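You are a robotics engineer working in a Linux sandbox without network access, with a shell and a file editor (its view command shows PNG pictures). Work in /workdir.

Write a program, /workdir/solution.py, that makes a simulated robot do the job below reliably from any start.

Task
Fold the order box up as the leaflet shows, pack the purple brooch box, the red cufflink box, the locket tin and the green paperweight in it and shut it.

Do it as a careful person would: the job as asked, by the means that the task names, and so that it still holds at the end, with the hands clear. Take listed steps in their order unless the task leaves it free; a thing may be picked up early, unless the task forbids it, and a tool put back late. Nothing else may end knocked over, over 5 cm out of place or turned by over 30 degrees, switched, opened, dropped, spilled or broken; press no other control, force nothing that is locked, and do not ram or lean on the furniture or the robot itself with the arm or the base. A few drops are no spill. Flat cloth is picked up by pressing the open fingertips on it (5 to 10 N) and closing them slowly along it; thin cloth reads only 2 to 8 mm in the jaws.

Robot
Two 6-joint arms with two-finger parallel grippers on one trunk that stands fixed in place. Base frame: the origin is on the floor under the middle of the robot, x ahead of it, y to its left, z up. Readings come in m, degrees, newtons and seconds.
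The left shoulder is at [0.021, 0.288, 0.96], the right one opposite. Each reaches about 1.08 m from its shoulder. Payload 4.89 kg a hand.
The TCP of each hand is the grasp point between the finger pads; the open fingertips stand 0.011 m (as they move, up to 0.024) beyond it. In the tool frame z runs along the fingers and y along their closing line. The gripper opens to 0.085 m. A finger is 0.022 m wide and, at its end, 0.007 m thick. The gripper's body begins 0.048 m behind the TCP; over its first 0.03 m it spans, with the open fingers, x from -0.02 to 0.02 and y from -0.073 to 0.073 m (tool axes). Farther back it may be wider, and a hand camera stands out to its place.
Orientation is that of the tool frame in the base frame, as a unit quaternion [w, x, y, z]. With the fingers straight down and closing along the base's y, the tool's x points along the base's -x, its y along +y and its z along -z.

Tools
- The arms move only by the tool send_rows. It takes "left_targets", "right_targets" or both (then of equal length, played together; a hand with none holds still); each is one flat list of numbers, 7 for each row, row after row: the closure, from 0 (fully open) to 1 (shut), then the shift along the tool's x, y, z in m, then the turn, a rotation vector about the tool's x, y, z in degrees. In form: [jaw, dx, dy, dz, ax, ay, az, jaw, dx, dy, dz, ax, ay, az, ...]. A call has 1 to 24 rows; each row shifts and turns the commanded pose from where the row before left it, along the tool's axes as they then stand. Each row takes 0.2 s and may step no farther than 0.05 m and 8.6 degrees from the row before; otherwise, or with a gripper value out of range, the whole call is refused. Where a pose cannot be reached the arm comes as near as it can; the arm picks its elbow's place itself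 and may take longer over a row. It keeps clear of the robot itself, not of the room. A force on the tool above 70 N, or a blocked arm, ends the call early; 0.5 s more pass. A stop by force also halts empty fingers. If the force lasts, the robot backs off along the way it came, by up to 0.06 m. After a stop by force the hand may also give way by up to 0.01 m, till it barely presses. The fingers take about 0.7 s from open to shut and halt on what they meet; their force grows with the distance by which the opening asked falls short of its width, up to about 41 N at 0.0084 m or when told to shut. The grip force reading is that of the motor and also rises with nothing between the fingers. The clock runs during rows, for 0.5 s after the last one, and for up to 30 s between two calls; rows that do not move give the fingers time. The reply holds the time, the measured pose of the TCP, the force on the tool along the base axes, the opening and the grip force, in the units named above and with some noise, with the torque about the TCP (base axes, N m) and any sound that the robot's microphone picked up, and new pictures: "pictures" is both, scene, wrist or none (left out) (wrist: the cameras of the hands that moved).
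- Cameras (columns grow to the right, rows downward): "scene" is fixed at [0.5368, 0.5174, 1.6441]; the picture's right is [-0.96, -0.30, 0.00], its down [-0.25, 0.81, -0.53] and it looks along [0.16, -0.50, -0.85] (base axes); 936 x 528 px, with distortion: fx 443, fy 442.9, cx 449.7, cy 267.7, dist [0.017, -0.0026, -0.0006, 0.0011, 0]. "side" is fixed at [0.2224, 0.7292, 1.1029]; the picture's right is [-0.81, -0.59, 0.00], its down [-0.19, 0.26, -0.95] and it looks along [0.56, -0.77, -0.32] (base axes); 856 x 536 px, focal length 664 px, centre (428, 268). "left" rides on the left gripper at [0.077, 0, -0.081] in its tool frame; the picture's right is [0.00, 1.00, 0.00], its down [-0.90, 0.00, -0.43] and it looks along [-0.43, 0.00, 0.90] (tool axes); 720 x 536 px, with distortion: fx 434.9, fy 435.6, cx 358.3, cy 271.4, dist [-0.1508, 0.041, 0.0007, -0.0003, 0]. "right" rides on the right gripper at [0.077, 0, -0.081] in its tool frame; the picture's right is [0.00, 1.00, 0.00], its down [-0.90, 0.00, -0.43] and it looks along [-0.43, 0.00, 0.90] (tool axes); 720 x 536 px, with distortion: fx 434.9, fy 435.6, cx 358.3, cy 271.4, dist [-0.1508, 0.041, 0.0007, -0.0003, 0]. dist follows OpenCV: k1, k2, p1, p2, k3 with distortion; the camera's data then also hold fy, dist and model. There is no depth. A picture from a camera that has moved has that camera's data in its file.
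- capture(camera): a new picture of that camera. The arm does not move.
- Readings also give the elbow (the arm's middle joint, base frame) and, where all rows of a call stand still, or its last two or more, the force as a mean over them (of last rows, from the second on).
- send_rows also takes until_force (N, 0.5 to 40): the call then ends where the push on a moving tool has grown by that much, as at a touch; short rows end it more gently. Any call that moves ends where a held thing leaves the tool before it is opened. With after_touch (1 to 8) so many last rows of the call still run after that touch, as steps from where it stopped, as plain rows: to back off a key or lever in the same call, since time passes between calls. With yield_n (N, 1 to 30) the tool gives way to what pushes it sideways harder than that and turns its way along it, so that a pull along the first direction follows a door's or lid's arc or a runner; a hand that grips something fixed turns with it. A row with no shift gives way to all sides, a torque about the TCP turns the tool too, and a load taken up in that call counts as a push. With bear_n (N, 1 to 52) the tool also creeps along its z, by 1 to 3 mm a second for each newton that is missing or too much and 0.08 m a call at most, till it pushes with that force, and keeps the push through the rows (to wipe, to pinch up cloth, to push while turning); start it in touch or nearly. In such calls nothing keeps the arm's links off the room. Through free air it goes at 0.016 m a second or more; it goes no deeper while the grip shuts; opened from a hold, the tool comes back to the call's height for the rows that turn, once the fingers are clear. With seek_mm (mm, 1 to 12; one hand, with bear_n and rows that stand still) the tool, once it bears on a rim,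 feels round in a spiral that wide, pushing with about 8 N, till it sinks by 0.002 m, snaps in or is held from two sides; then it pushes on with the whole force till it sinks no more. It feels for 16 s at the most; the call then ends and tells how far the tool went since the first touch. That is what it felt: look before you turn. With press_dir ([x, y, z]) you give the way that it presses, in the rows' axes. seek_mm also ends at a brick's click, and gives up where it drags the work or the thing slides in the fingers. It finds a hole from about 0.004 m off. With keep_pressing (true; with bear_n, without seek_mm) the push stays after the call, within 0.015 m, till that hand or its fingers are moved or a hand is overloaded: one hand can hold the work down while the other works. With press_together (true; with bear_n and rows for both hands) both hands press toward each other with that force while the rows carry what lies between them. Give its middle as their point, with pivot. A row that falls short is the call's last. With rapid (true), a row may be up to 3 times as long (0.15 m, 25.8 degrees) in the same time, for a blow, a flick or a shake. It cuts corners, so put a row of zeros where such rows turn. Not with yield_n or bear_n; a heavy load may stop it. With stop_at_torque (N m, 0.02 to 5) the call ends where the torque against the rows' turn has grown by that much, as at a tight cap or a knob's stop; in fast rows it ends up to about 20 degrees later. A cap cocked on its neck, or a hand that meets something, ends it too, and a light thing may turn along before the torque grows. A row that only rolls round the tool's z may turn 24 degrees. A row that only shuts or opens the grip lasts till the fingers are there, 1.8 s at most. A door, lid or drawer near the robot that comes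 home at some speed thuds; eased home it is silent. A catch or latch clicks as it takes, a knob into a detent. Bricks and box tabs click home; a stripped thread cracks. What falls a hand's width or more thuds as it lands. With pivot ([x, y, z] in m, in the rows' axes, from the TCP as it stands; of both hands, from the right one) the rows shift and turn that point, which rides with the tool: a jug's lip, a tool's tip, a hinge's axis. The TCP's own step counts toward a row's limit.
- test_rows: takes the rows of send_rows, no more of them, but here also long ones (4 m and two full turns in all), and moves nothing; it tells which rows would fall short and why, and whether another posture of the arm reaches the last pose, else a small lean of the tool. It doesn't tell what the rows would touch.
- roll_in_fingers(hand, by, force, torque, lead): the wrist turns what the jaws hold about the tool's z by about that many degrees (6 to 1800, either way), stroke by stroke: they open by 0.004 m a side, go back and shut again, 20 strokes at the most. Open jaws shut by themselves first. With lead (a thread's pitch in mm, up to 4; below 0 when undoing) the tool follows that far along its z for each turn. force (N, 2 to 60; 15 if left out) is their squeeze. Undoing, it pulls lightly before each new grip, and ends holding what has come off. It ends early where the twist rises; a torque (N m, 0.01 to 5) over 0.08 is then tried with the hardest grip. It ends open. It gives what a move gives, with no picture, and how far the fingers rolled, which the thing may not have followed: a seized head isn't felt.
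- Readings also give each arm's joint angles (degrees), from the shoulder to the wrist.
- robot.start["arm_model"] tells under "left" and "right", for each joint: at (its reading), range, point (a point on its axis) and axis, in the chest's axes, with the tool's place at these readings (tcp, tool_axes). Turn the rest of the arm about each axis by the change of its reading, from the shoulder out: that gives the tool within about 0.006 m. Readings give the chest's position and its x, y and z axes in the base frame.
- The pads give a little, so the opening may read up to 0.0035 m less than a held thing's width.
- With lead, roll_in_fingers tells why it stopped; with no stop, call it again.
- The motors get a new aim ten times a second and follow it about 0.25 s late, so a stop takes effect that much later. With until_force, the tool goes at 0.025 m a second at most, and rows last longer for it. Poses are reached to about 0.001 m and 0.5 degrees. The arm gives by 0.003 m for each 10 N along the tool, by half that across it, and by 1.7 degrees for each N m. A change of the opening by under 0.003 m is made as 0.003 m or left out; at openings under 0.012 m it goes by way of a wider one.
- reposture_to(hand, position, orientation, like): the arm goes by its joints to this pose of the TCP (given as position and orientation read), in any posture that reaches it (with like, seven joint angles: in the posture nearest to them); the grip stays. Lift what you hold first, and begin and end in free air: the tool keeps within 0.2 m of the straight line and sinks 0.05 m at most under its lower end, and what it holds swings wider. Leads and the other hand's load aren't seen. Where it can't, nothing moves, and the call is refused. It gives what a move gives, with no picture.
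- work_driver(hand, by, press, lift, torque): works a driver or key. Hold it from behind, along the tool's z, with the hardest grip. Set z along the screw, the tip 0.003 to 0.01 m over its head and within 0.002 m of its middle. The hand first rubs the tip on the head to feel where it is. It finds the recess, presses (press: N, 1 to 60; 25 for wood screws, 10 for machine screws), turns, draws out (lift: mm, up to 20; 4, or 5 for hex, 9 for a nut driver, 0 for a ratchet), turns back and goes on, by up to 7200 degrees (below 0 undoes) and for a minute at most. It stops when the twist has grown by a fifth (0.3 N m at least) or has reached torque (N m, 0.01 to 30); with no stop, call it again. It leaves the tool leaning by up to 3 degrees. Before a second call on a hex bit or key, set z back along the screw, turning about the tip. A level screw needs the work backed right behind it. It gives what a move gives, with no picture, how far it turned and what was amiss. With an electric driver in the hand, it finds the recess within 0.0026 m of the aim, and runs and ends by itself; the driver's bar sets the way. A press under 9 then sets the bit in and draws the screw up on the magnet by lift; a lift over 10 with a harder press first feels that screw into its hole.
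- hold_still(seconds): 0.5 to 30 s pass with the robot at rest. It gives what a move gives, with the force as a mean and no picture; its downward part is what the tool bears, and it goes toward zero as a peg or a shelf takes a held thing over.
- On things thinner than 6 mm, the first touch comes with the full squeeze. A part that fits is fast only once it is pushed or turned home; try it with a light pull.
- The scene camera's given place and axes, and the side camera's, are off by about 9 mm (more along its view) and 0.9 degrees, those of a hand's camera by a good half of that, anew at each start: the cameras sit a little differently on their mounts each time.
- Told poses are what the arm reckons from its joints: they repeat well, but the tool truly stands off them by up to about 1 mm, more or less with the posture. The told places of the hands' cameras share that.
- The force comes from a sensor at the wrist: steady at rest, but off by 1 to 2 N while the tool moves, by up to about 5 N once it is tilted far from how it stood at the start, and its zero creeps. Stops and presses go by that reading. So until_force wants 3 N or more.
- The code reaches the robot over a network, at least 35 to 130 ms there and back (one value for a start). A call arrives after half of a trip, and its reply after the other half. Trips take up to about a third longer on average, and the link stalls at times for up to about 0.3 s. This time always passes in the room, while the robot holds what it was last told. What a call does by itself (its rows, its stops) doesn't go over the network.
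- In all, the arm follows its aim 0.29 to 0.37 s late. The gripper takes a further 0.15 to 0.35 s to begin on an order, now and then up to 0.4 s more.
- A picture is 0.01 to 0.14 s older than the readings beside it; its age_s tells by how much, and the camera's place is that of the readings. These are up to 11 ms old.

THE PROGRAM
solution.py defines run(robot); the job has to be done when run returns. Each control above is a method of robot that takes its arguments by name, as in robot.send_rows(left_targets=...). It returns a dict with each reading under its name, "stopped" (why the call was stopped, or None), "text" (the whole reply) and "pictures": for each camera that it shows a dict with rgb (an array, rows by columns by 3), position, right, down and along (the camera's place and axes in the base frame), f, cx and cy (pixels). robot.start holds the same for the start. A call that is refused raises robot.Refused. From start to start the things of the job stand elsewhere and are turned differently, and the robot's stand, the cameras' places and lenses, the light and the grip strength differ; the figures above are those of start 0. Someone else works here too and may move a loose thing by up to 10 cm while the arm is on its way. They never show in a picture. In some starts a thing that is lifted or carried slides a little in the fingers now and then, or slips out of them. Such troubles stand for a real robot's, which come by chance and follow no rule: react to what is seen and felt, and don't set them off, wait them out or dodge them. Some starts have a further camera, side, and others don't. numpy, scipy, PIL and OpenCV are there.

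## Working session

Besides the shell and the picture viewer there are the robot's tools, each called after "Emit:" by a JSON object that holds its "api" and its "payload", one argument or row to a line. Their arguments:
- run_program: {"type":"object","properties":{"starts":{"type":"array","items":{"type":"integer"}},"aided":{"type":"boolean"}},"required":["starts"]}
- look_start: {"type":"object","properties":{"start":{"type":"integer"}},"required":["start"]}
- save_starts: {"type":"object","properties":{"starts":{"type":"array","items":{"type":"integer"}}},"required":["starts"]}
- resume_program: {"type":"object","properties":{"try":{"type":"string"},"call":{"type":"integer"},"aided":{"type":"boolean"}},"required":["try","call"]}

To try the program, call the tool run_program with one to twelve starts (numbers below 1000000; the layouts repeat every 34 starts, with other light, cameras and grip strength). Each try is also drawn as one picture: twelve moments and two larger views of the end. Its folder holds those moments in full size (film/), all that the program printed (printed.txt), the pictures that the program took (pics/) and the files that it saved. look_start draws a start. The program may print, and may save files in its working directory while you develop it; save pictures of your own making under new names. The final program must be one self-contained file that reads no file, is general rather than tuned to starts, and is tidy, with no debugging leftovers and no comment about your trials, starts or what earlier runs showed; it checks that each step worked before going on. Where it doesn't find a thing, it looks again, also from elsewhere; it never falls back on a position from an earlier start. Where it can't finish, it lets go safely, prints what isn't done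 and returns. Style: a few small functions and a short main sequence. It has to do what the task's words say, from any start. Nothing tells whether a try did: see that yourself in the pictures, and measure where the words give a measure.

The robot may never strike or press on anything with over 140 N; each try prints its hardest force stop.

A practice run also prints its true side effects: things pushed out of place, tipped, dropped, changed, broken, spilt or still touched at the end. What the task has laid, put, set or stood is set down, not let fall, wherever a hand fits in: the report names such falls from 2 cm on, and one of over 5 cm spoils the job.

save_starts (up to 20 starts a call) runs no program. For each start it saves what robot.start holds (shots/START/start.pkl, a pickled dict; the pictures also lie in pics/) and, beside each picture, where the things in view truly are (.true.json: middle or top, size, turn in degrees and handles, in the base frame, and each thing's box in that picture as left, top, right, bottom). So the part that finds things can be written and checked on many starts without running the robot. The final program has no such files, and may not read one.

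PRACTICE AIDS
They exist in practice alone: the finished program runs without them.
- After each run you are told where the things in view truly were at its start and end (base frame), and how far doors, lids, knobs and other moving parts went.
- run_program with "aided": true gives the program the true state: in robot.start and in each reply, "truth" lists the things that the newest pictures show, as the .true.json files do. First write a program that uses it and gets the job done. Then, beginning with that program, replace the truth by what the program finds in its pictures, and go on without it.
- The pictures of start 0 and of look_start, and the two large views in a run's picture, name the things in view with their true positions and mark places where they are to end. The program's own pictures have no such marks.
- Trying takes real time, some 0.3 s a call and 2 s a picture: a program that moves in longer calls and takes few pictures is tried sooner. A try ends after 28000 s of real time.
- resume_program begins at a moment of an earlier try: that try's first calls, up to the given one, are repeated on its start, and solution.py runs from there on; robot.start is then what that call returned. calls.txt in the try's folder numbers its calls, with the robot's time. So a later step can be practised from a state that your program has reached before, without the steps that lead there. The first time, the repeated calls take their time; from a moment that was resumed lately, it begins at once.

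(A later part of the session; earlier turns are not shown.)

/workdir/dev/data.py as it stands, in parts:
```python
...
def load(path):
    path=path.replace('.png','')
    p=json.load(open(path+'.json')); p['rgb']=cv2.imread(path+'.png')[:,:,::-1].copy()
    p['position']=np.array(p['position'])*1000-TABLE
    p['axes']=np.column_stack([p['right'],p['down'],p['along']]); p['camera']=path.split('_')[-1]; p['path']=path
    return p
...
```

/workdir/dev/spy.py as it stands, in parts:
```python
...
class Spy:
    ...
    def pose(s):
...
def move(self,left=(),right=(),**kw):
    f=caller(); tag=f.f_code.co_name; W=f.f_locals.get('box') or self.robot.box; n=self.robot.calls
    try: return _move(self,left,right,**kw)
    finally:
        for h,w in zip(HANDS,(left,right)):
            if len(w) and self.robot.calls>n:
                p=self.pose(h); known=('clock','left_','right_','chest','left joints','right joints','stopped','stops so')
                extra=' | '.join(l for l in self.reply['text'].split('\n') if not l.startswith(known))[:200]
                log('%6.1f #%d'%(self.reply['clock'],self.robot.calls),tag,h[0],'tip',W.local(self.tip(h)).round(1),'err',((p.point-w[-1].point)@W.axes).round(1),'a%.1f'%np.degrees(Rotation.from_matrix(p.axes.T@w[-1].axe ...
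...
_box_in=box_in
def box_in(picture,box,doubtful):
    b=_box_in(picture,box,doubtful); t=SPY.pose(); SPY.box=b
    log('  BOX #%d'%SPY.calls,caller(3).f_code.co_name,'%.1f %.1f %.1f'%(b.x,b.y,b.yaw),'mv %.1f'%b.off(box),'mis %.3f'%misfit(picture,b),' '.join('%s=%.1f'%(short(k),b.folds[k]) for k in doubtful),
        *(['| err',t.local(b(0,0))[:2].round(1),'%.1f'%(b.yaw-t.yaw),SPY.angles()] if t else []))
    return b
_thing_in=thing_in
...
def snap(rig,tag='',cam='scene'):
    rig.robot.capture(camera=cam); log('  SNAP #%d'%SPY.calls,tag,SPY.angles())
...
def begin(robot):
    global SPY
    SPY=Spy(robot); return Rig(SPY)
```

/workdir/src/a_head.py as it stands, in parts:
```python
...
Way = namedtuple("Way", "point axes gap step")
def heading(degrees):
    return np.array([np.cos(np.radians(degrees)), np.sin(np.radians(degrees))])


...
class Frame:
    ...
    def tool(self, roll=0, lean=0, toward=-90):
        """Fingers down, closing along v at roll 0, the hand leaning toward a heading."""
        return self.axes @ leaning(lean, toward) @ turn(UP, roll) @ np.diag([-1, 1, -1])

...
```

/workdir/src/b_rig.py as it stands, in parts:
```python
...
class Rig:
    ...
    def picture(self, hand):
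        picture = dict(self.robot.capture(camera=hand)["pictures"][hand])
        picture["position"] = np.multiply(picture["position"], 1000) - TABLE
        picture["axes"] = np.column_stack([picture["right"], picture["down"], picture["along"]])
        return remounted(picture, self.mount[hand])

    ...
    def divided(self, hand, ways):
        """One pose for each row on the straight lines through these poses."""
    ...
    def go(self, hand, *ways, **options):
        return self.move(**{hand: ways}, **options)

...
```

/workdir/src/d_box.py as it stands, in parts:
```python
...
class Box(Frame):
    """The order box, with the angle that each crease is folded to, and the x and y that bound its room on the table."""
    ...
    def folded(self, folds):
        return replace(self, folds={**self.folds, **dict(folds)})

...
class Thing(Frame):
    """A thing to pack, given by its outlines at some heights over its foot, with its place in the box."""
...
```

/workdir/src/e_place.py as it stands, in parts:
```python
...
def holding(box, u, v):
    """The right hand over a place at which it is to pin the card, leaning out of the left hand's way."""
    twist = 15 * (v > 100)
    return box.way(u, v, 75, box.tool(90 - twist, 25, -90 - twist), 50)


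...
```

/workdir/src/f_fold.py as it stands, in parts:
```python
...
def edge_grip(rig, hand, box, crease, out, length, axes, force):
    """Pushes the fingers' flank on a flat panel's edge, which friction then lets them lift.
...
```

View /workdir/runs/035_start34/film.png

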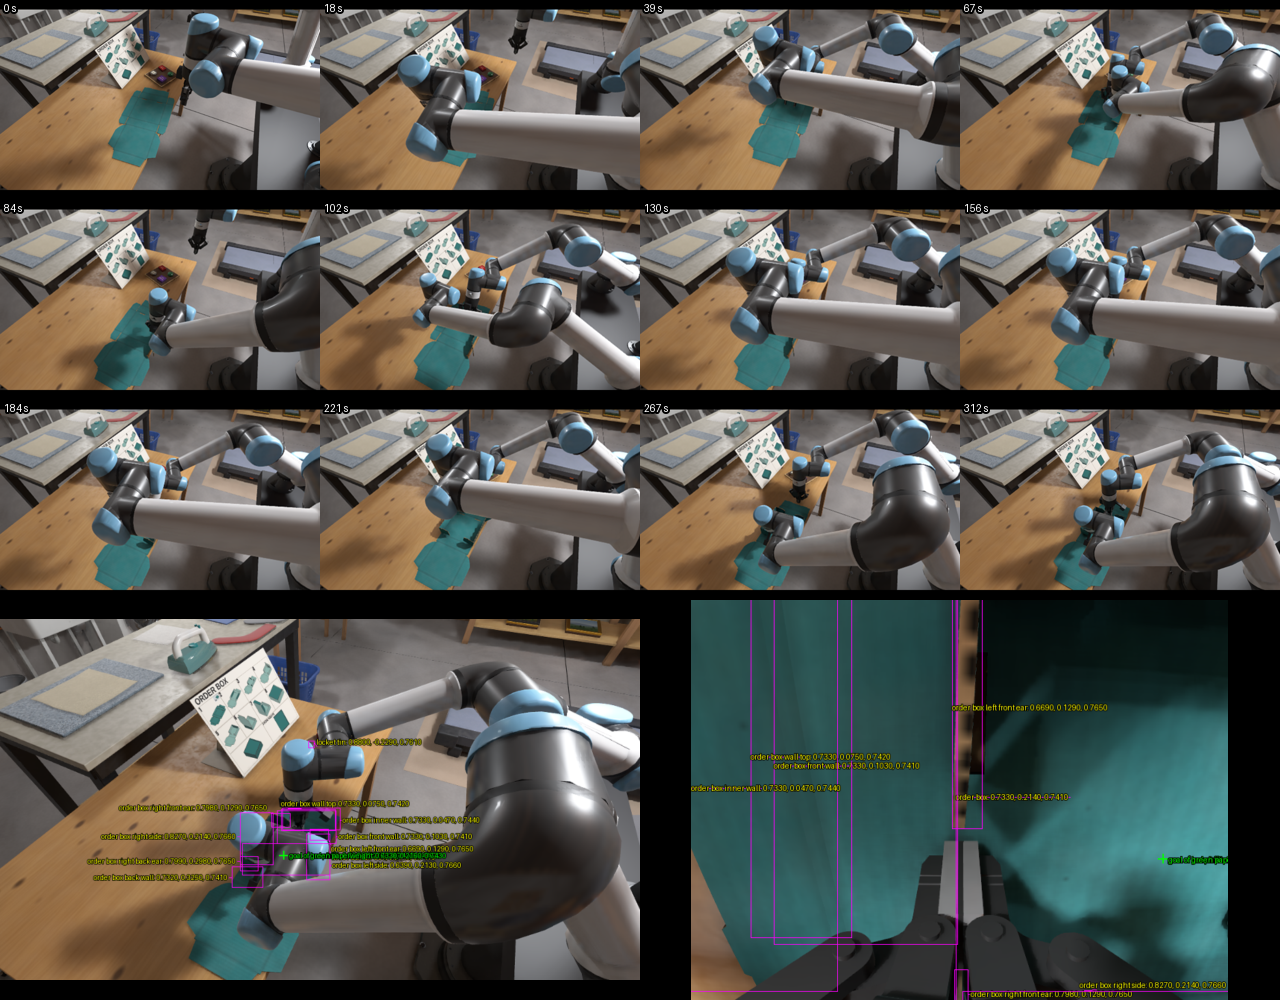

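```bash
cd /workdir && for r in 019 020 022 023 025 027; do echo == $r; sed -E 's/ +/ /g; s/\[ /[/g; s/ \]/]/g' runs/${r}_start0/log.txt | grep -E -A12 "beside r" | cut -c1-170 | head -22; done | head -120
```

```text
== 019
== 020
== 022
 224.3 beside r tip [0.6 -210.8 0.6] err [0.5 -0.3 0.6] a0.3 F [0.5 -0. 0.] g0.0 
 226.2 edge r tip [0.7 -200. -0.1] err [0.5 -3. 2.9] a0.4 F [-1.1 -7.1 7.8] g0.0 
 227.6 edge r tip [0.7 -199.9 -0.] err [0.6 -6.1 3.] a0.7 F [-2.9 -15.5 9.3] g0.0 
edge at 102.28296276877387 expected 104 d 6.422459096238299 N 15.488219464826795
 235.8 up r tip [0.2 -95.4 90.5] err [0.1 1.2 1.] a0.2 F [1. -1.1 2.8] g0.0 
 SNAP side ([1.0, 0.0, 1.0], -0.2, 0) fw=72 iw=10 lbe=96 lfe=86 ls=83 rbe=94 rfe=87 rs=84 wt=33
 237.6 over r tip [-0.1 -81.7 86.1] err [-0.2 -0. -0.4] a0.3 F [0.5 -1.7 2.7] g0.0 
 SNAP side ([1.0, 0.0, 1.0], -0.2, 0) fw=85 iw=8 lbe=96 lfe=89 ls=83 rbe=94 rfe=89 rs=84 wt=29
 239.5 over r tip [0.4 -69.6 78.] err [0.3 -0.9 0.5] a0.2 F [-0.4 -3. 2.6] g0.0 
 SNAP side ([1.0, 0.0, 1.0], -0.2, 0) fw=91 iw=10 lbe=96 lfe=94 ls=83 rbe=94 rfe=94 rs=84 wt=37
 241.4 over r tip [0.8 -60.6 66.1] err [0.7 -0.9 0.6] a0.3 F [0. -2.7 3.6] g0.0 
 SNAP side ([1.0, 0.0, 1.0], -0.2, 0) fw=91 iw=12 lbe=96 lfe=99 ls=83 rbe=94 rfe=99 rs=84 wt=57
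 244.0 back r tip [0.2 -186.8 110.2] err [0.1 -0.2 -1.3] a0.3 F [-0.3 0.6 -0.2] g0.0 
== 023
 183.6 beside r tip [0.8 -210.4 0.1] err [0.7 0.2 0.1] a0.3 F [-0.4 2.2 2.6] g0.0 
 185.6 edge r tip [2.4 -199.9 -0.1] err [2.3 -2.9 2.9] a0.4 F [-1. -8. 11.3] g0.0 
 187.0 edge r tip [2.4 -199.9 -0.1] err [2.3 -4.8 2.9] a0.5 F [-1.9 -12.5 12.2] g0.0 
edge at 102.31790291093989 expected 104 d 4.984569577606564 N 14.728076851486168
 195.1 up r tip [-0.7 -95.8 90.1] err [-0.8 0.9 0.6] a0.3 F [-0.1 -1. 1.8] g0.0 
 SNAP side ([0.0, 1.0, 1.0], -0.1, 0) fw=70 iw=10 lbe=94 lfe=89 ls=92 rbe=94 rfe=89 rs=90 wt=36
 197.0 over r tip [0.7 -82. 86.5] err [0.6 -0.3 -0.] a0.3 F [0.1 -1.4 2.7] g0.0 
 SNAP side ([0.0, 1.0, 1.0], -0.1, 0) fw=82 iw=8 lbe=94 lfe=89 ls=92 rbe=94 rfe=89 rs=90 wt=33
 198.8 over r tip [-0.5 -69.6 76.7] err [-0.6 -0.8 -0.8] a0.2 F [0.4 -3.3 2.2] g0.0 
 SNAP side ([0.0, 1.0, 1.0], -0.1, 0) fw=91 iw=10 lbe=94 lfe=90 ls=92 rbe=94 rfe=90 rs=90 wt=39
 200.7 over r tip [0.1 -59.9 66.] err [-0.1 -0.2 0.5] a0.3 F [0.4 -2.1 3.4] g0.0 
 SNAP side ([0.0, 1.0, 1.0], -0.1, 0) fw=90 iw=11 lbe=94 lfe=90 ls=92 rbe=94 rfe=90 rs=90 wt=59
 202.6 over r tip [0.1 -56. 55.7] err [0. -0.3 1.2] a0.2 F [0.4 -2.4 4.6] g0.0 
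== 025
== 027
```

```bash
cd /workdir && cat >> dev/spy.py <<'E'
def resumed(robot,path,**over):
    rig=begin(robot); s=pickle.load(open('/workdir/runs/'+path,'rb')); rig.mount=s['mount']
    box=Box(**{**s['box'],**over}); SPY.box=box
    if not over: rig.aim={h:Way(*w) for h,w in s['aim'].items()}; SPY.calls=s['calls']+1
    return rig,box,[Thing(**t) for t in s['things']]
E
cat > dev/r_x.py <<'E'
def run(robot):
    rig,box,things=resumed(robot,'035_start34/state_survey.pkl',x=732.4,y=213.8,yaw=0.2)
    at, arc = edge_grip(rig, "right", box, (0, -86.6), (0, -1), 104, box.tool(90), 14)
    up = [at(*(104 * heading(angle) - (short, 12)), 9) for angle, short in ((35, 4), (50, 0))]
    for way in rig.divided('right',arc[:3])[1::2]+up:
        rig.go('right',way._replace(step=3)); snap(rig,cam='right')
E
dev/mk r_x.py; ls runs/035_start34/pics | head -5
```

```text
000_left.json
000_left.png
000_right.json
000_right.png
000_scene.json
```

Emit:
{"api": "resume_program", "payload": {
  "try": "035_start34",
  "call": 107,
  "aided": true
}}

```text
start 34: the program crashed; ended at 266 s after 2 calls; force stops 1, the hardest at 70 N; side effects: order box is still touched; picture: runs/036_start34/film.png
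truly, at the start (base frame, m): order box middle [0.765, 0.091, 0.741], turned 8.0 degrees; purple brooch box middle [0.797, -0.194, 0.762], turned -19.0 degrees; order box inside top [0.765, 0.092, 0.743], turned 8.0 degrees; red cufflink box middle [0.844, -0.312, 0.762], turned -29.0 degrees; locket tin middle [0.88, -0.229, 0.761], turned -23.0 degrees; green paperweight middle [0.762, -0.276, 0.762], turned -23.0 degrees; order box left back ear middle [0.631, 0.183, 0.741], turned to 0.0 degrees (shut 90.0, open 0.0); order box left side middle [0.647, 0.074, 0.741], turned to 0.0 degrees (shut 90.0, open 0.0); brown project board middle [0.821, -0.253, 0.746], turned -23.0 degrees; order box left lid wing middle [0.625, 0.293, 0.741], turned to 0.0 degrees (shut 90.0, open 0.0); order box back wall middle [0.749, 0.201, 0.741], turned to -0.0 degrees (shut 90.0, open 0.0); order box lid middle [0.734, 0.306, 0.741], turned to 0.0 degrees (shut 90.0, open 0.0); order box left front ear middle [0.663, -0.038, 0.741], turned to -0.0 degrees (shut 90.0, open 0.0); order box lid flap middle [0.719, 0.406, 0.741], turned to 0.0 degrees (shut 90.0, open 0.0); order box front wall middle [0.781, -0.019, 0.741], turned to -0.0 degrees (shut 90.0, open 0.0)
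truly, at the end (base frame, m): order box middle [0.732, 0.214, 0.741], turned 0.0 degrees; purple brooch box middle [0.797, -0.194, 0.762], turned -19.0 degrees; order box inside top [0.732, 0.215, 0.743], turned 0.0 degrees; red cufflink box middle [0.844, -0.312, 0.762], turned -29.0 degrees; locket tin middle [0.88, -0.229, 0.761], turned -23.0 degrees; green paperweight middle [0.762, -0.276, 0.762], turned -23.0 degrees; order box inner wall middle [0.733, 0.047, 0.742], turned to 0.3 degrees (shut 90.0, open 0.0); order box back wall middle [0.731, 0.325, 0.742], turned to 0.1 degrees (shut 90.0, open 0.0); order box left back ear middle [0.665, 0.294, 0.765], turned to 94.5 degrees (shut 90.0, open 0.0); order box wall top middle [0.733, 0.075, 0.742], turned to -0.3 degrees (shut 90.0, open 0.0); order box right back ear middle [0.798, 0.298, 0.765], turned to 89.3 degrees (shut 90.0, open 0.0); order box front wall middle [0.733, 0.102, 0.742], turned to 0.1 degrees (shut 90.0, open 0.0); order box right side middle [0.826, 0.214, 0.766], turned to 91.9 degrees (shut 90.0, open 0.0); order box left side middle [0.638, 0.213, 0.766], turned to 91.9 degrees (shut 90.0, open 0.0); order box left front ear middle [0.668, 0.129, 0.765], turned to 87.5 degrees (shut 90.0, open 0.0); order box right front ear middle [0.797, 0.129, 0.765], turned to 87.1 degrees (shut 90.0, open 0.0)
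truly, parts that move: order box left back ear turns from 90 (shut) to 0 (open) degrees: 0 at the start, -62.4 to 166.5 on the way, 94.5 at the end; order box left side turns from 90 (shut) to 0 (open) degrees: 0 at the start, 0 to 155.8 on the way, 91.9 at the end; order box left lid wing turns from 90 (shut) to 0 (open) degrees: 0 at the start, 0 to 0 on the way, 0 at the end; order box back wall turns from 90 (shut) to 0 (open) degrees: -0 at the start, -0.1 to 0.2 on the way, 0.1 at the end; order box lid turns from 90 (shut) to 0 (open) degrees: 0 at the start, -0.1 to 0 on the way, -0.1 at the end; order box left front ear turns from 90 (shut) to 0 (open) degrees: -0 at the start, -62.4 to 158.1 on the way, 87.5 at the end; order box lid flap turns from 90 (shut) to 0 (open) degrees: 0 at the start, 0 to 0 on the way, 0 at the end; order box front wall turns from 90 (shut) to 0 (open) degrees: -0 at the start, -0.2 to 0.1 on the way, 0.1 at the end
Traceback (most recent call last):
  File "solution.py", line 1044, in run
    at, arc = edge_grip(rig, "right", box, (0, -86.6), (0, -1), 104, box.tool(90), 14)
              ~~~~~~~~~^^^^^^^^^^^^^^^^^^^^^^^^^^^^^^^^^^^^^^^^^^^^^^^^^^^^^^^^^^^^^^^
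  File "solution.py", line 639, in edge_grip
    rig.go(hand, rig.raised(hand), at(length + 9, 90), at(length + 9, 8), *[at(length + 9, -1.5, 5)] * 4)
    ~~~~~~^^^^^^^^^^^^^^^^^^^^^^^^^^^^^^^^^^^^^^^^^^^^^^^^^^^^^^^^^^^^^^^^^^^^^^^^^^^^^^^^^^^^^^^^^^^^^^^
  File "solution.py", line 205, in go
    return self.move(**{hand: ways}, **options)
           ~~~~~~~~~^^^^^^^^^^^^^^^^^^^^^^^^^^^
  File "solution.py", line 1009, in move
    try: return _move(self,left,right,**kw)
                ~~~~~^^^^^^^^^^^^^^^^^^^^^^
  File "solution.py", line 198, in move
    raise Trouble(stop)
<run_path>.Trouble: stopped in row 10 (right hand): the force on the tool passed its limit at 70 N (the readings are from after the stop); the commanded pose is now the measured one
```

```bash
cd /workdir && dev/lg . 170
```

```text
036_start34
 266.3 #2 edge_grip r tip [-2. -211.4 -0.] err [-1.6 -0.5 -0.] a1.0 F [-1.5 -0.3 2.6] g0.0 stopped in row 10 (right hand): the force on the tool passed its limit at 70 N 
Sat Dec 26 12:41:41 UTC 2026
```

```bash
cd /workdir && nproc; uptime; for d in runs/03[0-6]*; do echo $d $(tail -1 $d/calls.txt | cut -c1-30) $(stat -c %y $d/solution.py | cut -c12-19) $(stat -c %y $d/film.png | cut -c12-19); done | tail -32; stat -c '%y %n' runs/035_start34/truth_* | cut -c12-19,36- | awk 'NR%3==0'
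```

```text
2
 12:41:53 up  5:00,  0 users,  load average: 0.00, 0.00, 0.00
runs/030_start0 313 550.1 s capture 11:18:58 00:00:00
runs/031_start0 310 548.0 s capture 11:25:06 00:00:00
runs/032_start35 28 35.3 s capture 11:40:22 00:00:00
runs/032_start36 13 18.4 s send_rows 11:39:04 00:00:00
runs/032_start41 28 35.2 s capture 11:40:22 00:00:00
runs/032_start43 28 37.8 s capture 11:40:21 00:00:00
runs/032_start45 28 36.0 s capture 11:41:42 00:00:00
runs/032_start47 28 34.4 s capture 11:39:07 00:00:00
runs/032_start49 28 33.9 s capture 11:41:30 00:00:00
runs/032_start51 13 20.3 s send_rows 11:39:06 00:00:00
runs/032_start52 13 20.6 s send_rows 11:41:44 00:00:00
runs/032_start56 13 20.4 s send_rows 11:41:31 00:00:00
runs/032_start57 13 19.2 s send_rows 11:40:23 00:00:00
runs/032_start62 28 32.7 s capture 11:39:06 00:00:00
runs/033_start46 33 67.8 s capture 12:00:19 00:00:00
runs/033_start65 33 67.6 s capture 12:00:19 00:00:00
runs/033_start86 37 74.5 s capture 12:00:20 00:00:00
runs/034_start65 64 135.2 s capture 12:04:44 00:00:00
runs/035_start34 119 312.1 s send_rows 12:14:23 00:00:00
runs/036_start34 109 266.3 s send_rows 12:31:02 00:00:00
12:14:48 runs/035_start34/truth_008_left.json
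12:15:12 runs/035_start34/truth_015_right.json
12:15:36 runs/035_start34/truth_021_left.json
12:17:40 runs/035_start34/truth_040_left.json
12:19:11 runs/035_start34/truth_053_left.json
12:20:14 runs/035_start34/truth_065_left.json
12:21:22 runs/035_start34/truth_078_left.json
12:22:24 runs/035_start34/truth_091_left.json
12:23:53 runs/035_start34/truth_105_left.json
```

```bash
cd /workdir && python3 - <<'E'
p='dev/spy.py'; s=open(p).read()
s=s[:s.index('def resumed(')]
s=s.replace("""    finally:
        for h,w in zip""","""    finally:
        note(self,f)
        for h,w in zip""")
s+='''STATES={}; LAST={}
def note(rig,f):
    g=f
    while g:
        if isinstance(g.f_locals.get('things'),list): LAST['things']=[vars(t) for t in g.f_locals['things']]
        g=g.f_back
    if isinstance(f.f_locals.get('box'),Box): LAST['box']=vars(f.f_locals['box'])
    STATES[SPY.calls]=dict(LAST,mount=rig.mount,aim={h:tuple(w) for h,w in rig.aim.items()},later={})
    pickle.dump(STATES,open('states.pkl','wb'))
def resumed(robot,name,call,folds={}):
    rig=begin(robot); S=pickle.load(open('/workdir/runs/%s/states.pkl'%name,'rb')); s=S[max(k for k in S if k<=call)]
    rig.mount=s['mount']; rig.aim={h:Way(*w) for h,w in s['aim'].items()}; SPY.calls=call+1; STATES.update({k:v for k,v in S.items() if k<=call})
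    box=SPY.box=Box(**s['box']).folded(folds); LAST.update(box=s['box'],things=s['things'])
    return rig,box,[Thing(**t) for t in s['things']]
'''
s=s.replace("""    b=_box_in(picture,box,doubtful); t=SPY.pose(); SPY.box=b
""","""    b=_box_in(picture,box,doubtful); t=SPY.pose(); SPY.box=b
    LAST['box']=vars(b)
    if STATES: STATES[SPY.calls]={**STATES[max(STATES)],'box':vars(b)}; pickle.dump(STATES,open('states.pkl','wb'))
""")
open(p,'w').write(s)
E
cat > dev/r_x.py <<'E'
def run(robot):
    rig=begin(robot); s=pickle.load(open('/workdir/runs/035_start34/state_survey.pkl','rb')); rig.mount=s['mount']
    things=[Thing(**t) for t in s['things']]; box=Box(**s['box']).at(732.4,213.8,0.2); SPY.calls=108
    box=box.folded({'near side':92,'far side':92,'far back ear':90,'near back ear':94,'far front ear':88,'near front ear':88})
    h=holding(box.at(732.0,214.1,0.2),45,-168); rig.aim['right']=h._replace(point=rig.aim['right'].point-(2.6,0.3,23.2))
    h=box.way(0, 40, 100, box.tool(-90, 20, 90), 50); rig.aim['left']=h._replace(point=rig.aim['left'].point-(1.6,1.8,18.5))
    at, arc = edge_grip(rig, "right", box, (0, -86.6), (0, -1), 104, box.tool(90), 14)
    up = [at(*(104 * heading(angle) - (short, 12)), 9) for angle, short in ((35, 4), (50, 0))]
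    for way in rig.divided('right',arc[:3])[1::2]+up:
        rig.go('right',way._replace(step=3)); snap(rig,cam='right')
E
dev/mk r_x.py
```

```text
(no output)
```

Emit:
{"api": "resume_program", "payload": {
  "try": "035_start34",
  "call": 107,
  "aided": true
}}

```text
start 34: the program ran to its end; ended at 285 s after 22 calls; force stops 0; side effects: order box is still touched; picture: runs/037_start34/film.png
truly, at the start (base frame, m): order box middle [0.765, 0.091, 0.741], turned 8.0 degrees; purple brooch box middle [0.797, -0.194, 0.762], turned -19.0 degrees; order box inside top [0.765, 0.092, 0.743], turned 8.0 degrees; red cufflink box middle [0.844, -0.312, 0.762], turned -29.0 degrees; locket tin middle [0.88, -0.229, 0.761], turned -23.0 degrees; green paperweight middle [0.762, -0.276, 0.762], turned -23.0 degrees; order box left back ear middle [0.631, 0.183, 0.741], turned to 0.0 degrees (shut 90.0, open 0.0); order box left side middle [0.647, 0.074, 0.741], turned to 0.0 degrees (shut 90.0, open 0.0); brown project board middle [0.821, -0.253, 0.746], turned -23.0 degrees; order box left lid wing middle [0.625, 0.293, 0.741], turned to 0.0 degrees (shut 90.0, open 0.0); order box back wall middle [0.749, 0.201, 0.741], turned to -0.0 degrees (shut 90.0, open 0.0); order box lid middle [0.734, 0.306, 0.741], turned to 0.0 degrees (shut 90.0, open 0.0); order box left front ear middle [0.663, -0.038, 0.741], turned to -0.0 degrees (shut 90.0, open 0.0); order box lid flap middle [0.719, 0.406, 0.741], turned to 0.0 degrees (shut 90.0, open 0.0); order box front wall middle [0.781, -0.019, 0.741], turned to -0.0 degrees (shut 90.0, open 0.0)
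truly, at the end (base frame, m): order box middle [0.732, 0.214, 0.741], turned 0.0 degrees; purple brooch box middle [0.797, -0.194, 0.762], turned -19.0 degrees; order box inside top [0.732, 0.216, 0.743], turned 0.0 degrees; red cufflink box middle [0.844, -0.312, 0.762], turned -29.0 degrees; locket tin middle [0.88, -0.229, 0.761], turned -23.0 degrees; green paperweight middle [0.762, -0.276, 0.762], turned -23.0 degrees; order box back wall middle [0.732, 0.326, 0.741], turned to 0.2 degrees (shut 90.0, open 0.0); order box left back ear middle [0.666, 0.295, 0.765], turned to 94.4 degrees (shut 90.0, open 0.0); order box right back ear middle [0.798, 0.298, 0.765], turned to 89.3 degrees (shut 90.0, open 0.0); order box inner wall middle [0.733, 0.048, 0.745], turned to -1.6 degrees (shut 90.0, open 0.0); order box wall top middle [0.733, 0.075, 0.742], turned to 7.1 degrees (shut 90.0, open 0.0); order box left side middle [0.639, 0.214, 0.766], turned to 91.9 degrees (shut 90.0, open 0.0); order box right side middle [0.826, 0.215, 0.766], turned to 91.7 degrees (shut 90.0, open 0.0); order box front wall middle [0.733, 0.103, 0.741], turned to -0.0 degrees (shut 90.0, open 0.0); order box right front ear middle [0.797, 0.13, 0.765], turned to 87.1 degrees (shut 90.0, open 0.0); order box left front ear middle [0.668, 0.13, 0.765], turned to 87.5 degrees (shut 90.0, open 0.0)
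truly, parts that move: order box left back ear turns from 90 (shut) to 0 (open) degrees: 0 at the start, 0 to 94.5 on the way, 94.4 at the end; order box left side turns from 90 (shut) to 0 (open) degrees: 0 at the start, 0 to 91.9 on the way, 91.9 at the end; order box left lid wing turns from 90 (shut) to 0 (open) degrees: 0 at the start, 0 to 0 on the way, 0 at the end; order box back wall turns from 90 (shut) to 0 (open) degrees: -0 at the start, -0 to 0.2 on the way, 0.2 at the end; order box lid turns from 90 (shut) to 0 (open) degrees: 0 at the start, 0 to 0 on the way, 0 at the end; order box left front ear turns from 90 (shut) to 0 (open) degrees: -0 at the start, -0 to 87.5 on the way, 87.5 at the end; order box lid flap turns from 90 (shut) to 0 (open) degrees: 0 at the start, 0 to 0 on the way, 0 at the end; order box front wall turns from 90 (shut) to 0 (open) degrees: -0 at the start, -0.1 to 10.5 on the way, -0 at the end
```

```bash
cd /workdir && dev/lg . 170
```

```text
037_start34
 268.1 #109 edge_grip r tip [0.5 -210.5 0.4] err [0.4 0.1 0.4] a0.3 F [0.1 0.2 0.1] g0.0 
 270.0 #110 edge_grip r tip [1.6 -200.3 -0.1] err [1.5 -3.2 2.9] a0.6 F [-1.4 -8.8 8.1] g0.0 
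 271.4 #111 edge_grip r tip [1.6 -200.2 -0.] err [1.5 -5.5 3.] a0.8 F [-1.3 -14.8 8.8] g0.0 
 272.6 #112 run r tip [1.5 -200. 1.3] err [1.4 -5.6 -1.5] a1.0 F [1.8 -13.7 0.2] g0.0 
 SNAP #113 fbe=89.3 ffe=87.1 fs=91.9 nbe=94.4 nfe=87.5 ns=91.9
 273.9 #114 run r tip [1.5 -199.6 7.7] err [1.4 -5.6 -0.9] a1.0 F [1.7 -12.9 0.2] g0.0 
 SNAP #115 fbe=89.3 ffe=87.1 fs=91.9 fro=2.5 inn=1.7 nbe=94.4 nfe=87.5 ns=91.9 rim=2.0
 275.2 #116 run r tip [1.6 -198.4 13.9] err [1.5 -5.2 -0.4] a1.0 F [1.3 -13.6 1.1] g0.0 
 SNAP #117 fbe=89.3 ffe=87.1 fs=91.9 fro=2.9 inn=4.8 nbe=94.4 nfe=87.5 ns=91.9 rim=5.2
 276.5 #118 run r tip [1.5 -196.9 20.1] err [1.4 -4.9 0.1] a0.9 F [2. -12.3 1.5] g0.0 
 SNAP #119 fbe=89.3 ffe=87.1 fs=91.9 fro=3.7 inn=7.6 nbe=94.4 nfe=87.5 ns=91.9 rim=8.1
 277.8 #120 run r tip [1.6 -195.3 25.4] err [1.4 -4.6 -0.3] a0.9 F [1.7 -11.3 1.7] g0.0 
 SNAP #121 fbe=89.3 ffe=87.1 fs=91.9 fro=5.4 inn=9.0 nbe=94.4 nfe=87.5 ns=91.9 rim=9.6
 279.1 #122 run r tip [1.5 -192.9 31.] err [1.4 -4.2 -0.1] a0.8 F [1.2 -11.3 2.5] g0.0 
 SNAP #123 fbe=89.3 ffe=87.1 fs=91.9 fro=6.1 inn=11.8 nbe=94.4 nfe=87.5 ns=91.9 rim=12.5
 280.4 #124 run r tip [1.4 -190.1 36.7] err [1.3 -3.3 0.1] a0.8 F [1.1 -10.5 2.2] g0.0 
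 SNAP #125 fbe=89.3 ffe=87.1 fs=91.8 fro=8.2 inn=13.1 nbe=94.4 nfe=87.5 ns=91.9 rim=14.0
 282.4 #126 run r tip [1.4 -180.8 49.8] err [1.4 -2.4 0.6] a0.5 F [0.7 -6.7 1.8] g0.0 
 SNAP #127 fbe=89.3 ffe=87.1 fs=91.7 fro=10.5 inn=14.5 nbe=94.4 nfe=87.5 ns=91.9 rim=26.0
 285.1 #128 run r tip [0.7 -163.8 68.4] err [0.6 0.2 -0.8] a0.2 F [-0.1 -0.1 -0.3] g0.0 
 SNAP #129 fbe=89.3 ffe=87.1 fs=91.7 inn=-1.6 nbe=94.4 nfe=87.5 ns=91.9 rim=7.1
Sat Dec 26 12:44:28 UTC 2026
```

```bash
cd /workdir && cat > dev/chain.py <<'E'
import numpy as np
from scipy.optimize import minimize
Ls=np.array([48.9,6.8,47.2]); k=15.5*57.3; th_y=np.radians(14); H=0.42/0.58
def edge(t):
    c=np.cumsum(t); return np.array([Ls@np.cos(c),Ls@np.sin(c)])
def sim(path,err=0,mu=1.2,show=False):
    t=np.zeros(3); pl=np.zeros(3); s=0.; out=[]
    P=[np.array(p,float) for p in path]; rows=[a+(b-a)*q for a,b in zip(P,P[1:]) for q in np.linspace(0,1,8,endpoint=False)]+[P[-1]]
    for n,p in enumerate(rows):
        p=p+(err,0)
        def plast(t):
            tr=k*(t-pl)-H*k*pl; return pl+np.sign(tr)*np.maximum(abs(tr)-k*th_y,0)/(k*(1+H))
        def en(t,s):
            q=plast(t); d=edge(t)-p-(0,s)
            return (0.5*k*(t-q)**2+0.5*H*k*q**2+k*th_y*abs(q-pl)).sum()+1.25*d[0]**2+1.65*d[1]**2
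        for it in range(60):
            t=minimize(en,t+1e-3,args=(s,),bounds=[(0,1.58),(-1,2),(-1,2)]).x
            f=(p+(0,s)-edge(t))*(2.5,3.3)
            if f[0]>0: return out+['LOST at row %d'%n]
            if abs(f[1])<=mu*-f[0]+0.05: break
            s-=np.sign(f[1])*0.25
            if s<-1.5: return out+['SLIP at row %d'%n]
        pl=plast(t)
        if n%8==0: out.append('%d/%d/%d f%.0f,%.1f s%.0f'%(*np.degrees(t),-f[0],f[1],s))
    return out
h=lambda a:np.array([np.cos(np.radians(a)),np.sin(np.radians(a))])
if __name__=='__main__':
    old=[103*h(a)-(7,3*(a>0)) for a in (0,8,16,24)]+[103*h(a)-(s,10.5) for a,s in((35,4),(50,0),(65,0),(80,0))]
    for e in(-2,-1,0): print(e,sim(old,e))
    for name,sch in dict(A=((0,99),(10,99),(20,98),(30,96.5),(40,95),(50,93),(60,91),(70,89),(80,87)),B=((0,99.5),(10,99),(20,97.5),(30,96),(40,94),(50,92),(60,90),(70,88),(80,86)),C=((0,99.5),(10,99),(20,98.5),(30,97.5),(40,96.5),(50,95),(60,93),(70,90),(80,88))).items():
        for e in(-2,0,2,3): print(name,e,sim([r*h(a) for a,r in sch],e))
E
python3 dev/chain.py
```

```text
-2 ['0/0/0 f22,0.0 s0', '0/6/6 f21,-2.9 s0', '2/13/13 f17,-4.2 s0', '7/17/16 f12,-4.3 s0', '10/22/20 f10,-4.2 s0', '24/22/20 f7,-2.6 s0', '38/26/22 f6,-2.5 s0', '53/28/23 f6,-1.8 s0']
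-1 ['0/0/0 f20,-0.0 s0', '0/6/6 f19,-2.6 s0', '3/12/11 f16,-3.7 s0', '8/16/14 f12,-3.9 s0', '11/21/19 f10,-3.9 s0', '25/21/18 f7,-2.4 s0', '38/25/21 f6,-2.4 s0', '52/28/23 f6,-1.7 s0']
0 ['0/0/0 f17,-0.0 s0', '1/5/5 f17,-1.8 s0', '4/10/10 f14,-3.1 s0', '9/14/13 f12,-3.4 s0', '11/19/17 f10,-3.5 s0', '26/20/17 f6,-2.2 s0', '38/25/20 f6,-2.3 s0', '52/27/22 f5,-1.7 s0']
A -2 ['0/0/0 f15,-0.0 s0', '3/6/6 f13,-1.7 s0', '8/12/11 f12,-2.9 s0', '12/18/16 f10,-3.2 s0', '19/22/19 f8,-3.2 s0', '25/26/22 f7,-3.4 s0', '33/29/25 f6,-3.5 s0', '40/32/27 f6,-3.6 s0', '48/34/29 f6,-3.7 s0']
A 0 ['0/0/0 f10,-0.0 s0', '5/4/4 f9,-0.8 s0', '10/9/9 f9,-1.6 s0', '15/15/13 f9,-2.4 s0', '20/20/17 f8,-2.8 s0', '26/24/20 f7,-3.1 s0', '33/28/24 f6,-3.3 s0', '40/31/26 f6,-3.5 s0', '47/34/29 f6,-3.7 s0']
A 2 ['0/0/0 f5,-0.0 s0', '5/3/3 f4,0.2 s0', '11/8/7 f6,-0.1 s0', '17/12/11 f7,-1.2 s0', '22/17/14 f7,-2.3 s0', '27/22/18 f7,-2.7 s0', '33/26/22 f6,-3.0 s0', '39/30/25 f6,-3.3 s0', '46/33/28 f6,-3.6 s0']
A 3 ['0/0/0 f2,-0.0 s0', '6/3/3 f2,0.6 s0', '11/7/6 f4,0.7 s0', '17/11/10 f6,-0.4 s0', '23/15/13 f7,-1.9 s0', '28/21/17 f7,-2.5 s0', '33/26/21 f6,-2.9 s0', '39/30/25 f6,-3.2 s0', '46/33/28 f6,-3.6 s0']
B -2 ['0/0/0 f13,-0.0 s0', '3/6/6 f13,-1.7 s0', '7/12/12 f13,-3.3 s0', '12/19/16 f10,-3.4 s0', '17/23/21 f8,-3.4 s0', '24/27/23 f7,-3.7 s0', '31/30/26 f6,-3.8 s0', '39/33/28 f6,-3.8 s0', '47/35/30 f6,-4.0 s0']
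B 0 ['0/0/0 f8,-0.0 s0', '5/4/4 f9,-0.8 s0', '9/10/9 f10,-1.9 s0', '14/16/13 f9,-2.6 s0', '19/21/18 f8,-3.1 s0', '25/25/22 f7,-3.4 s0', '32/29/25 f6,-3.6 s0', '39/32/27 f6,-3.7 s0', '46/35/30 f6,-3.9 s0']
B 2 ['0/0/0 f3,-0.0 s0', '5/3/3 f4,0.2 s0', '11/8/7 f7,-0.5 s0', '16/12/11 f8,-1.6 s0', '21/19/16 f8,-2.7 s0', '26/23/20 f7,-3.0 s0', '32/27/23 f6,-3.3 s0', '38/31/26 f6,-3.6 s0', '45/34/29 f6,-3.9 s0']
B 3 ['0/0/0 f1,0.0 s0', '6/3/3 f2,0.6 s0', '11/7/7 f5,0.2 s0', '17/11/10 f7,-0.9 s0', '22/17/14 f7,-2.4 s0', '26/22/19 f7,-2.9 s0', '32/27/23 f6,-3.2 s0', '38/31/26 f6,-3.5 s0', '45/34/29 f6,-3.8 s0']
C -2 ['0/0/0 f13,-0.0 s0', '3/6/6 f13,-1.7 s0', '8/11/10 f11,-2.6 s0', '14/16/14 f9,-2.7 s0', '21/20/17 f8,-2.8 s0', '28/23/19 f7,-2.8 s0', '35/26/22 f6,-2.9 s0', '41/31/26 f6,-3.3 s0', '49/33/28 f6,-3.5 s0']
C 0 ['0/0/0 f8,-0.0 s0', '5/4/4 f9,-0.8 s0', '10/9/8 f8,-1.2 s0', '16/13/12 f8,-1.8 s0', '23/17/14 f7,-2.3 s0', '29/21/17 f6,-2.4 s0', '35/25/21 f6,-2.7 s0', '41/30/25 f6,-3.2 s0', '48/33/27 f6,-3.4 s0']
C 2 ['0/0/0 f3,-0.0 s0', '5/3/3 f4,0.2 s0', '11/7/7 f5,0.3 s0', '18/11/10 f6,-0.3 s0', '25/14/12 f6,-1.4 s0', '30/19/15 f6,-1.9 s0', '36/24/19 f6,-2.3 s0', '40/29/24 f6,-3.0 s0', '47/32/27 f6,-3.4 s0']
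C 3 ['0/0/0 f1,0.0 s0', '6/3/3 f2,0.6 s0', '12/7/6 f3,1.1 s0', '18/10/9 f4,0.5 s0', '25/13/11 f5,-0.6 s0', '31/18/14 f6,-1.6 s0', '36/23/19 f6,-2.2 s0', '40/28/24 f6,-2.9 s0', '47/32/27 f6,-3.3 s0']
```

```bash
cd /workdir && python3 - <<'E'
p='dev/r_x.py'; s=open(p).read()
s=s[:s.index('    at, arc')]+'''    at, arc = edge_grip(rig, "right", box, (0, -135.5), (0, -1), 55, box.tool(90), 20)
    rig.go("right", *arc); snap(rig,cam='right')
    rig.go("right", at(64, 32, 10), *[at(64, -0.5, 10)]*2); snap(rig,cam='right')
    up = [at(*(radius * heading(angle) - (52, 10)), 6) for angle, radius in ((6, 102), (15, 101), (25, 99.5), (35, 98), (50, 98), (65, 98), (80, 98))]
    over = [at(w - 49, z, 6) for w, z in ((0, 88), (-15, 85), (-28, 76), (-37, 64), (-41, 53), (-43, 46), (-43, 39), (-42, 32))]
    for way in up+over[::2]+over[-1:]:
        rig.go('right',way); snap(rig,cam='right')
    rig.go("right", at(-91, 55, 15), at(-74, 80, 15), at(-39, 90, 15), at(21, 90, 20), at(41, 110)); snap(rig,cam='right'); rig.picture('left')
'''
open(p,'w').write(s)
E
dev/mk r_x.py
```

```text
(no output)
```

Emit:
{"api": "resume_program", "payload": {
  "try": "035_start34",
  "call": 107,
  "aided": true
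}}

```text
start 34: the program ran to its end; ended at 301 s after 35 calls; force stops 0; side effects: order box is still touched; picture: runs/038_start34/film.png
truly, at the start (base frame, m): order box middle [0.765, 0.091, 0.741], turned 8.0 degrees; purple brooch box middle [0.797, -0.194, 0.762], turned -19.0 degrees; order box inside top [0.765, 0.092, 0.743], turned 8.0 degrees; red cufflink box middle [0.844, -0.312, 0.762], turned -29.0 degrees; locket tin middle [0.88, -0.229, 0.761], turned -23.0 degrees; green paperweight middle [0.762, -0.276, 0.762], turned -23.0 degrees; order box left back ear middle [0.631, 0.183, 0.741], turned to 0.0 degrees (shut 90.0, open 0.0); order box left side middle [0.647, 0.074, 0.741], turned to 0.0 degrees (shut 90.0, open 0.0); brown project board middle [0.821, -0.253, 0.746], turned -23.0 degrees; order box left lid wing middle [0.625, 0.293, 0.741], turned to 0.0 degrees (shut 90.0, open 0.0); order box back wall middle [0.749, 0.201, 0.741], turned to -0.0 degrees (shut 90.0, open 0.0); order box lid middle [0.734, 0.306, 0.741], turned to 0.0 degrees (shut 90.0, open 0.0); order box left front ear middle [0.663, -0.038, 0.741], turned to -0.0 degrees (shut 90.0, open 0.0); order box lid flap middle [0.719, 0.406, 0.741], turned to 0.0 degrees (shut 90.0, open 0.0); order box front wall middle [0.781, -0.019, 0.741], turned to -0.0 degrees (shut 90.0, open 0.0)
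truly, at the end (base frame, m): order box middle [0.733, 0.215, 0.741], turned 0.0 degrees; purple brooch box middle [0.797, -0.194, 0.762], turned -19.0 degrees; order box inside top [0.733, 0.217, 0.743], turned 0.0 degrees; red cufflink box middle [0.844, -0.312, 0.762], turned -29.0 degrees; locket tin middle [0.88, -0.229, 0.761], turned -23.0 degrees; green paperweight middle [0.762, -0.276, 0.762], turned -23.0 degrees; order box back wall middle [0.732, 0.326, 0.741], turned to 0.2 degrees (shut 90.0, open 0.0); order box left back ear middle [0.666, 0.296, 0.765], turned to 94.4 degrees (shut 90.0, open 0.0); order box right back ear middle [0.799, 0.299, 0.765], turned to 89.2 degrees (shut 90.0, open 0.0); order box left side middle [0.639, 0.214, 0.766], turned to 91.5 degrees (shut 90.0, open 0.0); order box right side middle [0.827, 0.216, 0.766], turned to 91.0 degrees (shut 90.0, open 0.0); order box inner wall middle [0.734, 0.109, 0.808], turned to 15.0 degrees (shut 90.0, open 0.0); order box wall top middle [0.734, 0.098, 0.783], turned to 50.5 degrees (shut 90.0, open 0.0); order box front wall middle [0.734, 0.113, 0.761], turned to 50.6 degrees (shut 90.0, open 0.0); order box left front ear middle [0.669, 0.131, 0.765], turned to 88.4 degrees (shut 90.0, open 0.0); order box right front ear middle [0.798, 0.131, 0.766], turned to 88.1 degrees (shut 90.0, open 0.0)
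truly, parts that move: order box left back ear turns from 90 (shut) to 0 (open) degrees: 0 at the start, 0 to 94.5 on the way, 94.4 at the end; order box left side turns from 90 (shut) to 0 (open) degrees: 0 at the start, 0 to 91.9 on the way, 91.5 at the end; order box left lid wing turns from 90 (shut) to 0 (open) degrees: 0 at the start, 0 to 0 on the way, 0 at the end; order box back wall turns from 90 (shut) to 0 (open) degrees: -0 at the start, -0 to 0.2 on the way, 0.2 at the end; order box lid turns from 90 (shut) to 0 (open) degrees: 0 at the start, 0 to 0 on the way, 0 at the end; order box left front ear turns from 90 (shut) to 0 (open) degrees: -0 at the start, -0 to 90.1 on the way, 88.4 at the end; order box lid flap turns from 90 (shut) to 0 (open) degrees: 0 at the start, 0 to 0 on the way, 0 at the end; order box front wall turns from 90 (shut) to 0 (open) degrees: -0 at the start, -0.1 to 90.6 on the way, 50.6 at the end
```

```bash
cd /workdir && dev/lg . 170 | sed -E 's/(fbe|nbe)=[0-9.]+ //g'
```

```text
038_start34
 268.1 #109 edge_grip r tip [0.4 -210.6 0.4] err [0.3 -0.1 0.4] a0.3 F [0.1 0.3 0.] g0.0 
 270.0 #110 edge_grip r tip [1.3 -200.2 -0.1] err [1.2 -5.1 2.9] a0.8 F [-2.4 -13.8 8.5] g0.0 
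 271.4 #111 edge_grip r tip [1.5 -199.6 -0.1] err [1.5 -7.2 2.9] a1.2 F [-3.7 -21.1 9.4] g0.0 
 275.2 #112 run r tip [2.3 -185.3 35.3] err [2.2 -3.8 1.5] a0.8 F [0.6 -10.2 4.7] g0.0 
 SNAP #113 ffe=87.1 fs=91.9 inn=29.9 nfe=87.5 ns=91.9 rim=15.4
 277.7 #114 run r tip [0.8 -209.9 1.6] err [0.7 -0.4 0.6] a0.3 F [-0.2 0.2 0.] g0.0 
 SNAP #115 ffe=87.1 fs=91.9 inn=10.0 nfe=87.5 ns=91.9 rim=1.2
 279.2 #116 run r tip [0.6 -197.7 2.8] err [0.5 -2.6 0.6] a0.5 F [0.3 -7.9 0.8] g0.0 
 SNAP #117 ffe=87.1 fs=91.9 inn=10.7 nfe=87.5 ns=91.9 rim=1.9
 280.7 #118 run r tip [0.9 -193.2 18.2] err [0.8 -2. 0.5] a0.5 F [-1.7 -6.6 0.7] g0.0 
 SNAP #119 ffe=87.1 fs=91.9 fro=1.7 inn=19.6 nfe=87.5 ns=91.9 rim=8.4
 282.2 #120 run r tip [0.6 -185.5 34.1] err [0.6 -1.7 0.5] a0.4 F [-0.5 -5.5 1.3] g0.0 
 SNAP #121 ffe=87.1 fs=91.8 fro=7.6 inn=24.5 nfe=87.5 ns=91.9 rim=12.2
 283.7 #122 run r tip [0.8 -175.1 48.3] err [0.8 -1.2 0.6] a0.4 F [-1.1 -5. 1.4] g0.0 
 SNAP #123 ffe=87.2 fs=91.7 fro=14.0 inn=28.8 nfe=87.5 ns=91.9 rim=15.8
 285.6 #124 run r tip [0.9 -156.8 67.2] err [0.9 -0.3 0.6] a0.4 F [0.4 -2.4 -0.1] g0.0 
 SNAP #125 ffe=87.2 fs=91.2 fro=29.0 inn=29.7 nfe=87.8 ns=91.6 rim=16.8
 287.5 #126 run r tip [0.5 -135. 80.7] err [0.4 -0.1 0.4] a0.4 F [0.3 -2.8 0.9] g0.0 
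 SNAP #127 ffe=87.9 fs=91.0 fro=45.9 inn=28.1 nfe=88.3 ns=91.6 rim=16.1
 289.4 #128 run r tip [0.8 -109.9 88.7] err [0.6 0.6 0.7] a0.4 F [1.3 -1.9 0.9] g0.0 
 SNAP #129 ffe=88.7 fs=91.0 fro=66.0 inn=24.1 nfe=88.9 ns=91.6 rim=13.4
 290.8 #130 run r tip [0.6 -96.3 89.8] err [0.5 0.2 0.3] a0.3 F [0.2 -1.9 1.4] g0.0 
 SNAP #131 ffe=89.1 fs=91.0 fro=76.2 inn=22.9 nfe=89.2 ns=91.6 rim=12.5
 292.9 #132 run r tip [1.1 -69. 78.4] err [1. -0.4 0.9] a0.5 F [-0.6 -4.4 1.9] g0.0 
 SNAP #133 ffe=90.1 fs=91.0 fro=90.6 inn=29.5 nfe=90.1 ns=91.6 rim=20.9
 294.8 #134 run r tip [1.2 -54.9 56.1] err [1.1 0.6 1.6] a0.2 F [-0. -2.1 3.1] g0.0 
 SNAP #135 ffe=90.1 fs=91.0 fro=90.5 inn=31.6 nfe=90.1 ns=91.6 rim=56.5
 296.3 #136 run r tip [1.2 -52.4 42.9] err [1. 1.1 2.4] a0.4 F [0.5 -0. 5.9] g0.0 
 SNAP #137 ffe=90.0 fs=91.0 fro=90.5 inn=26.8 nfe=90.0 ns=91.6 rim=92.4
 297.6 #138 run r tip [0.9 -51.9 38.4] err [0.7 2.5 4.9] a0.4 F [0.1 1.5 8.2] g0.0 
 SNAP #139 ffe=90.0 fs=91.0 fro=90.5 inn=30.4 nfe=90.0 ns=91.6 rim=98.6
 300.9 #140 run r tip [0.9 -185.8 111.2] err [0.8 0.6 -0.3] a0.3 F [0. 0.2 -0.1] g0.0 
 SNAP #141 ffe=88.1 fs=91.0 fro=50.6 inn=15.0 nfe=88.4 ns=91.5 rim=50.5
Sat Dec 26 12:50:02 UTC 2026
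```

```bash
cd /workdir && grep -A2 " back r" runs/023_start0/log.txt | cut -c1-170; grep -h -B1 -A1 " back r" runs/02[4-9]_start0/log.txt | cut -c1-170 | head; ls runs/038_start34/pics | tail -4; python3 - <<'E'
import cv2,glob,numpy as np
f=sorted(glob.glob('/workdir/runs/038_start34/pics/*.png'))[-2:]
cv2.imwrite('/tmp/s.png',np.hstack([cv2.resize(cv2.imread(x),None,fx=.6,fy=.6) for x in f]))
E
```

```text
 210.9 back r tip [  -0.3 -186.2  110.6] err [-0.4  0.5 -0.9] a0.3 F [0.3 0.5 0.4] g0.0  
   SNAP side  ([1.0, 1.0, 1.0], -0.1, 0) fw=52 iw=12 lbe=94 lfe=89 ls=91 rbe=94 rfe=89 rs=90 wt=54
===== roll
174_right.json
174_right.png
175_left.json
175_left.png
```

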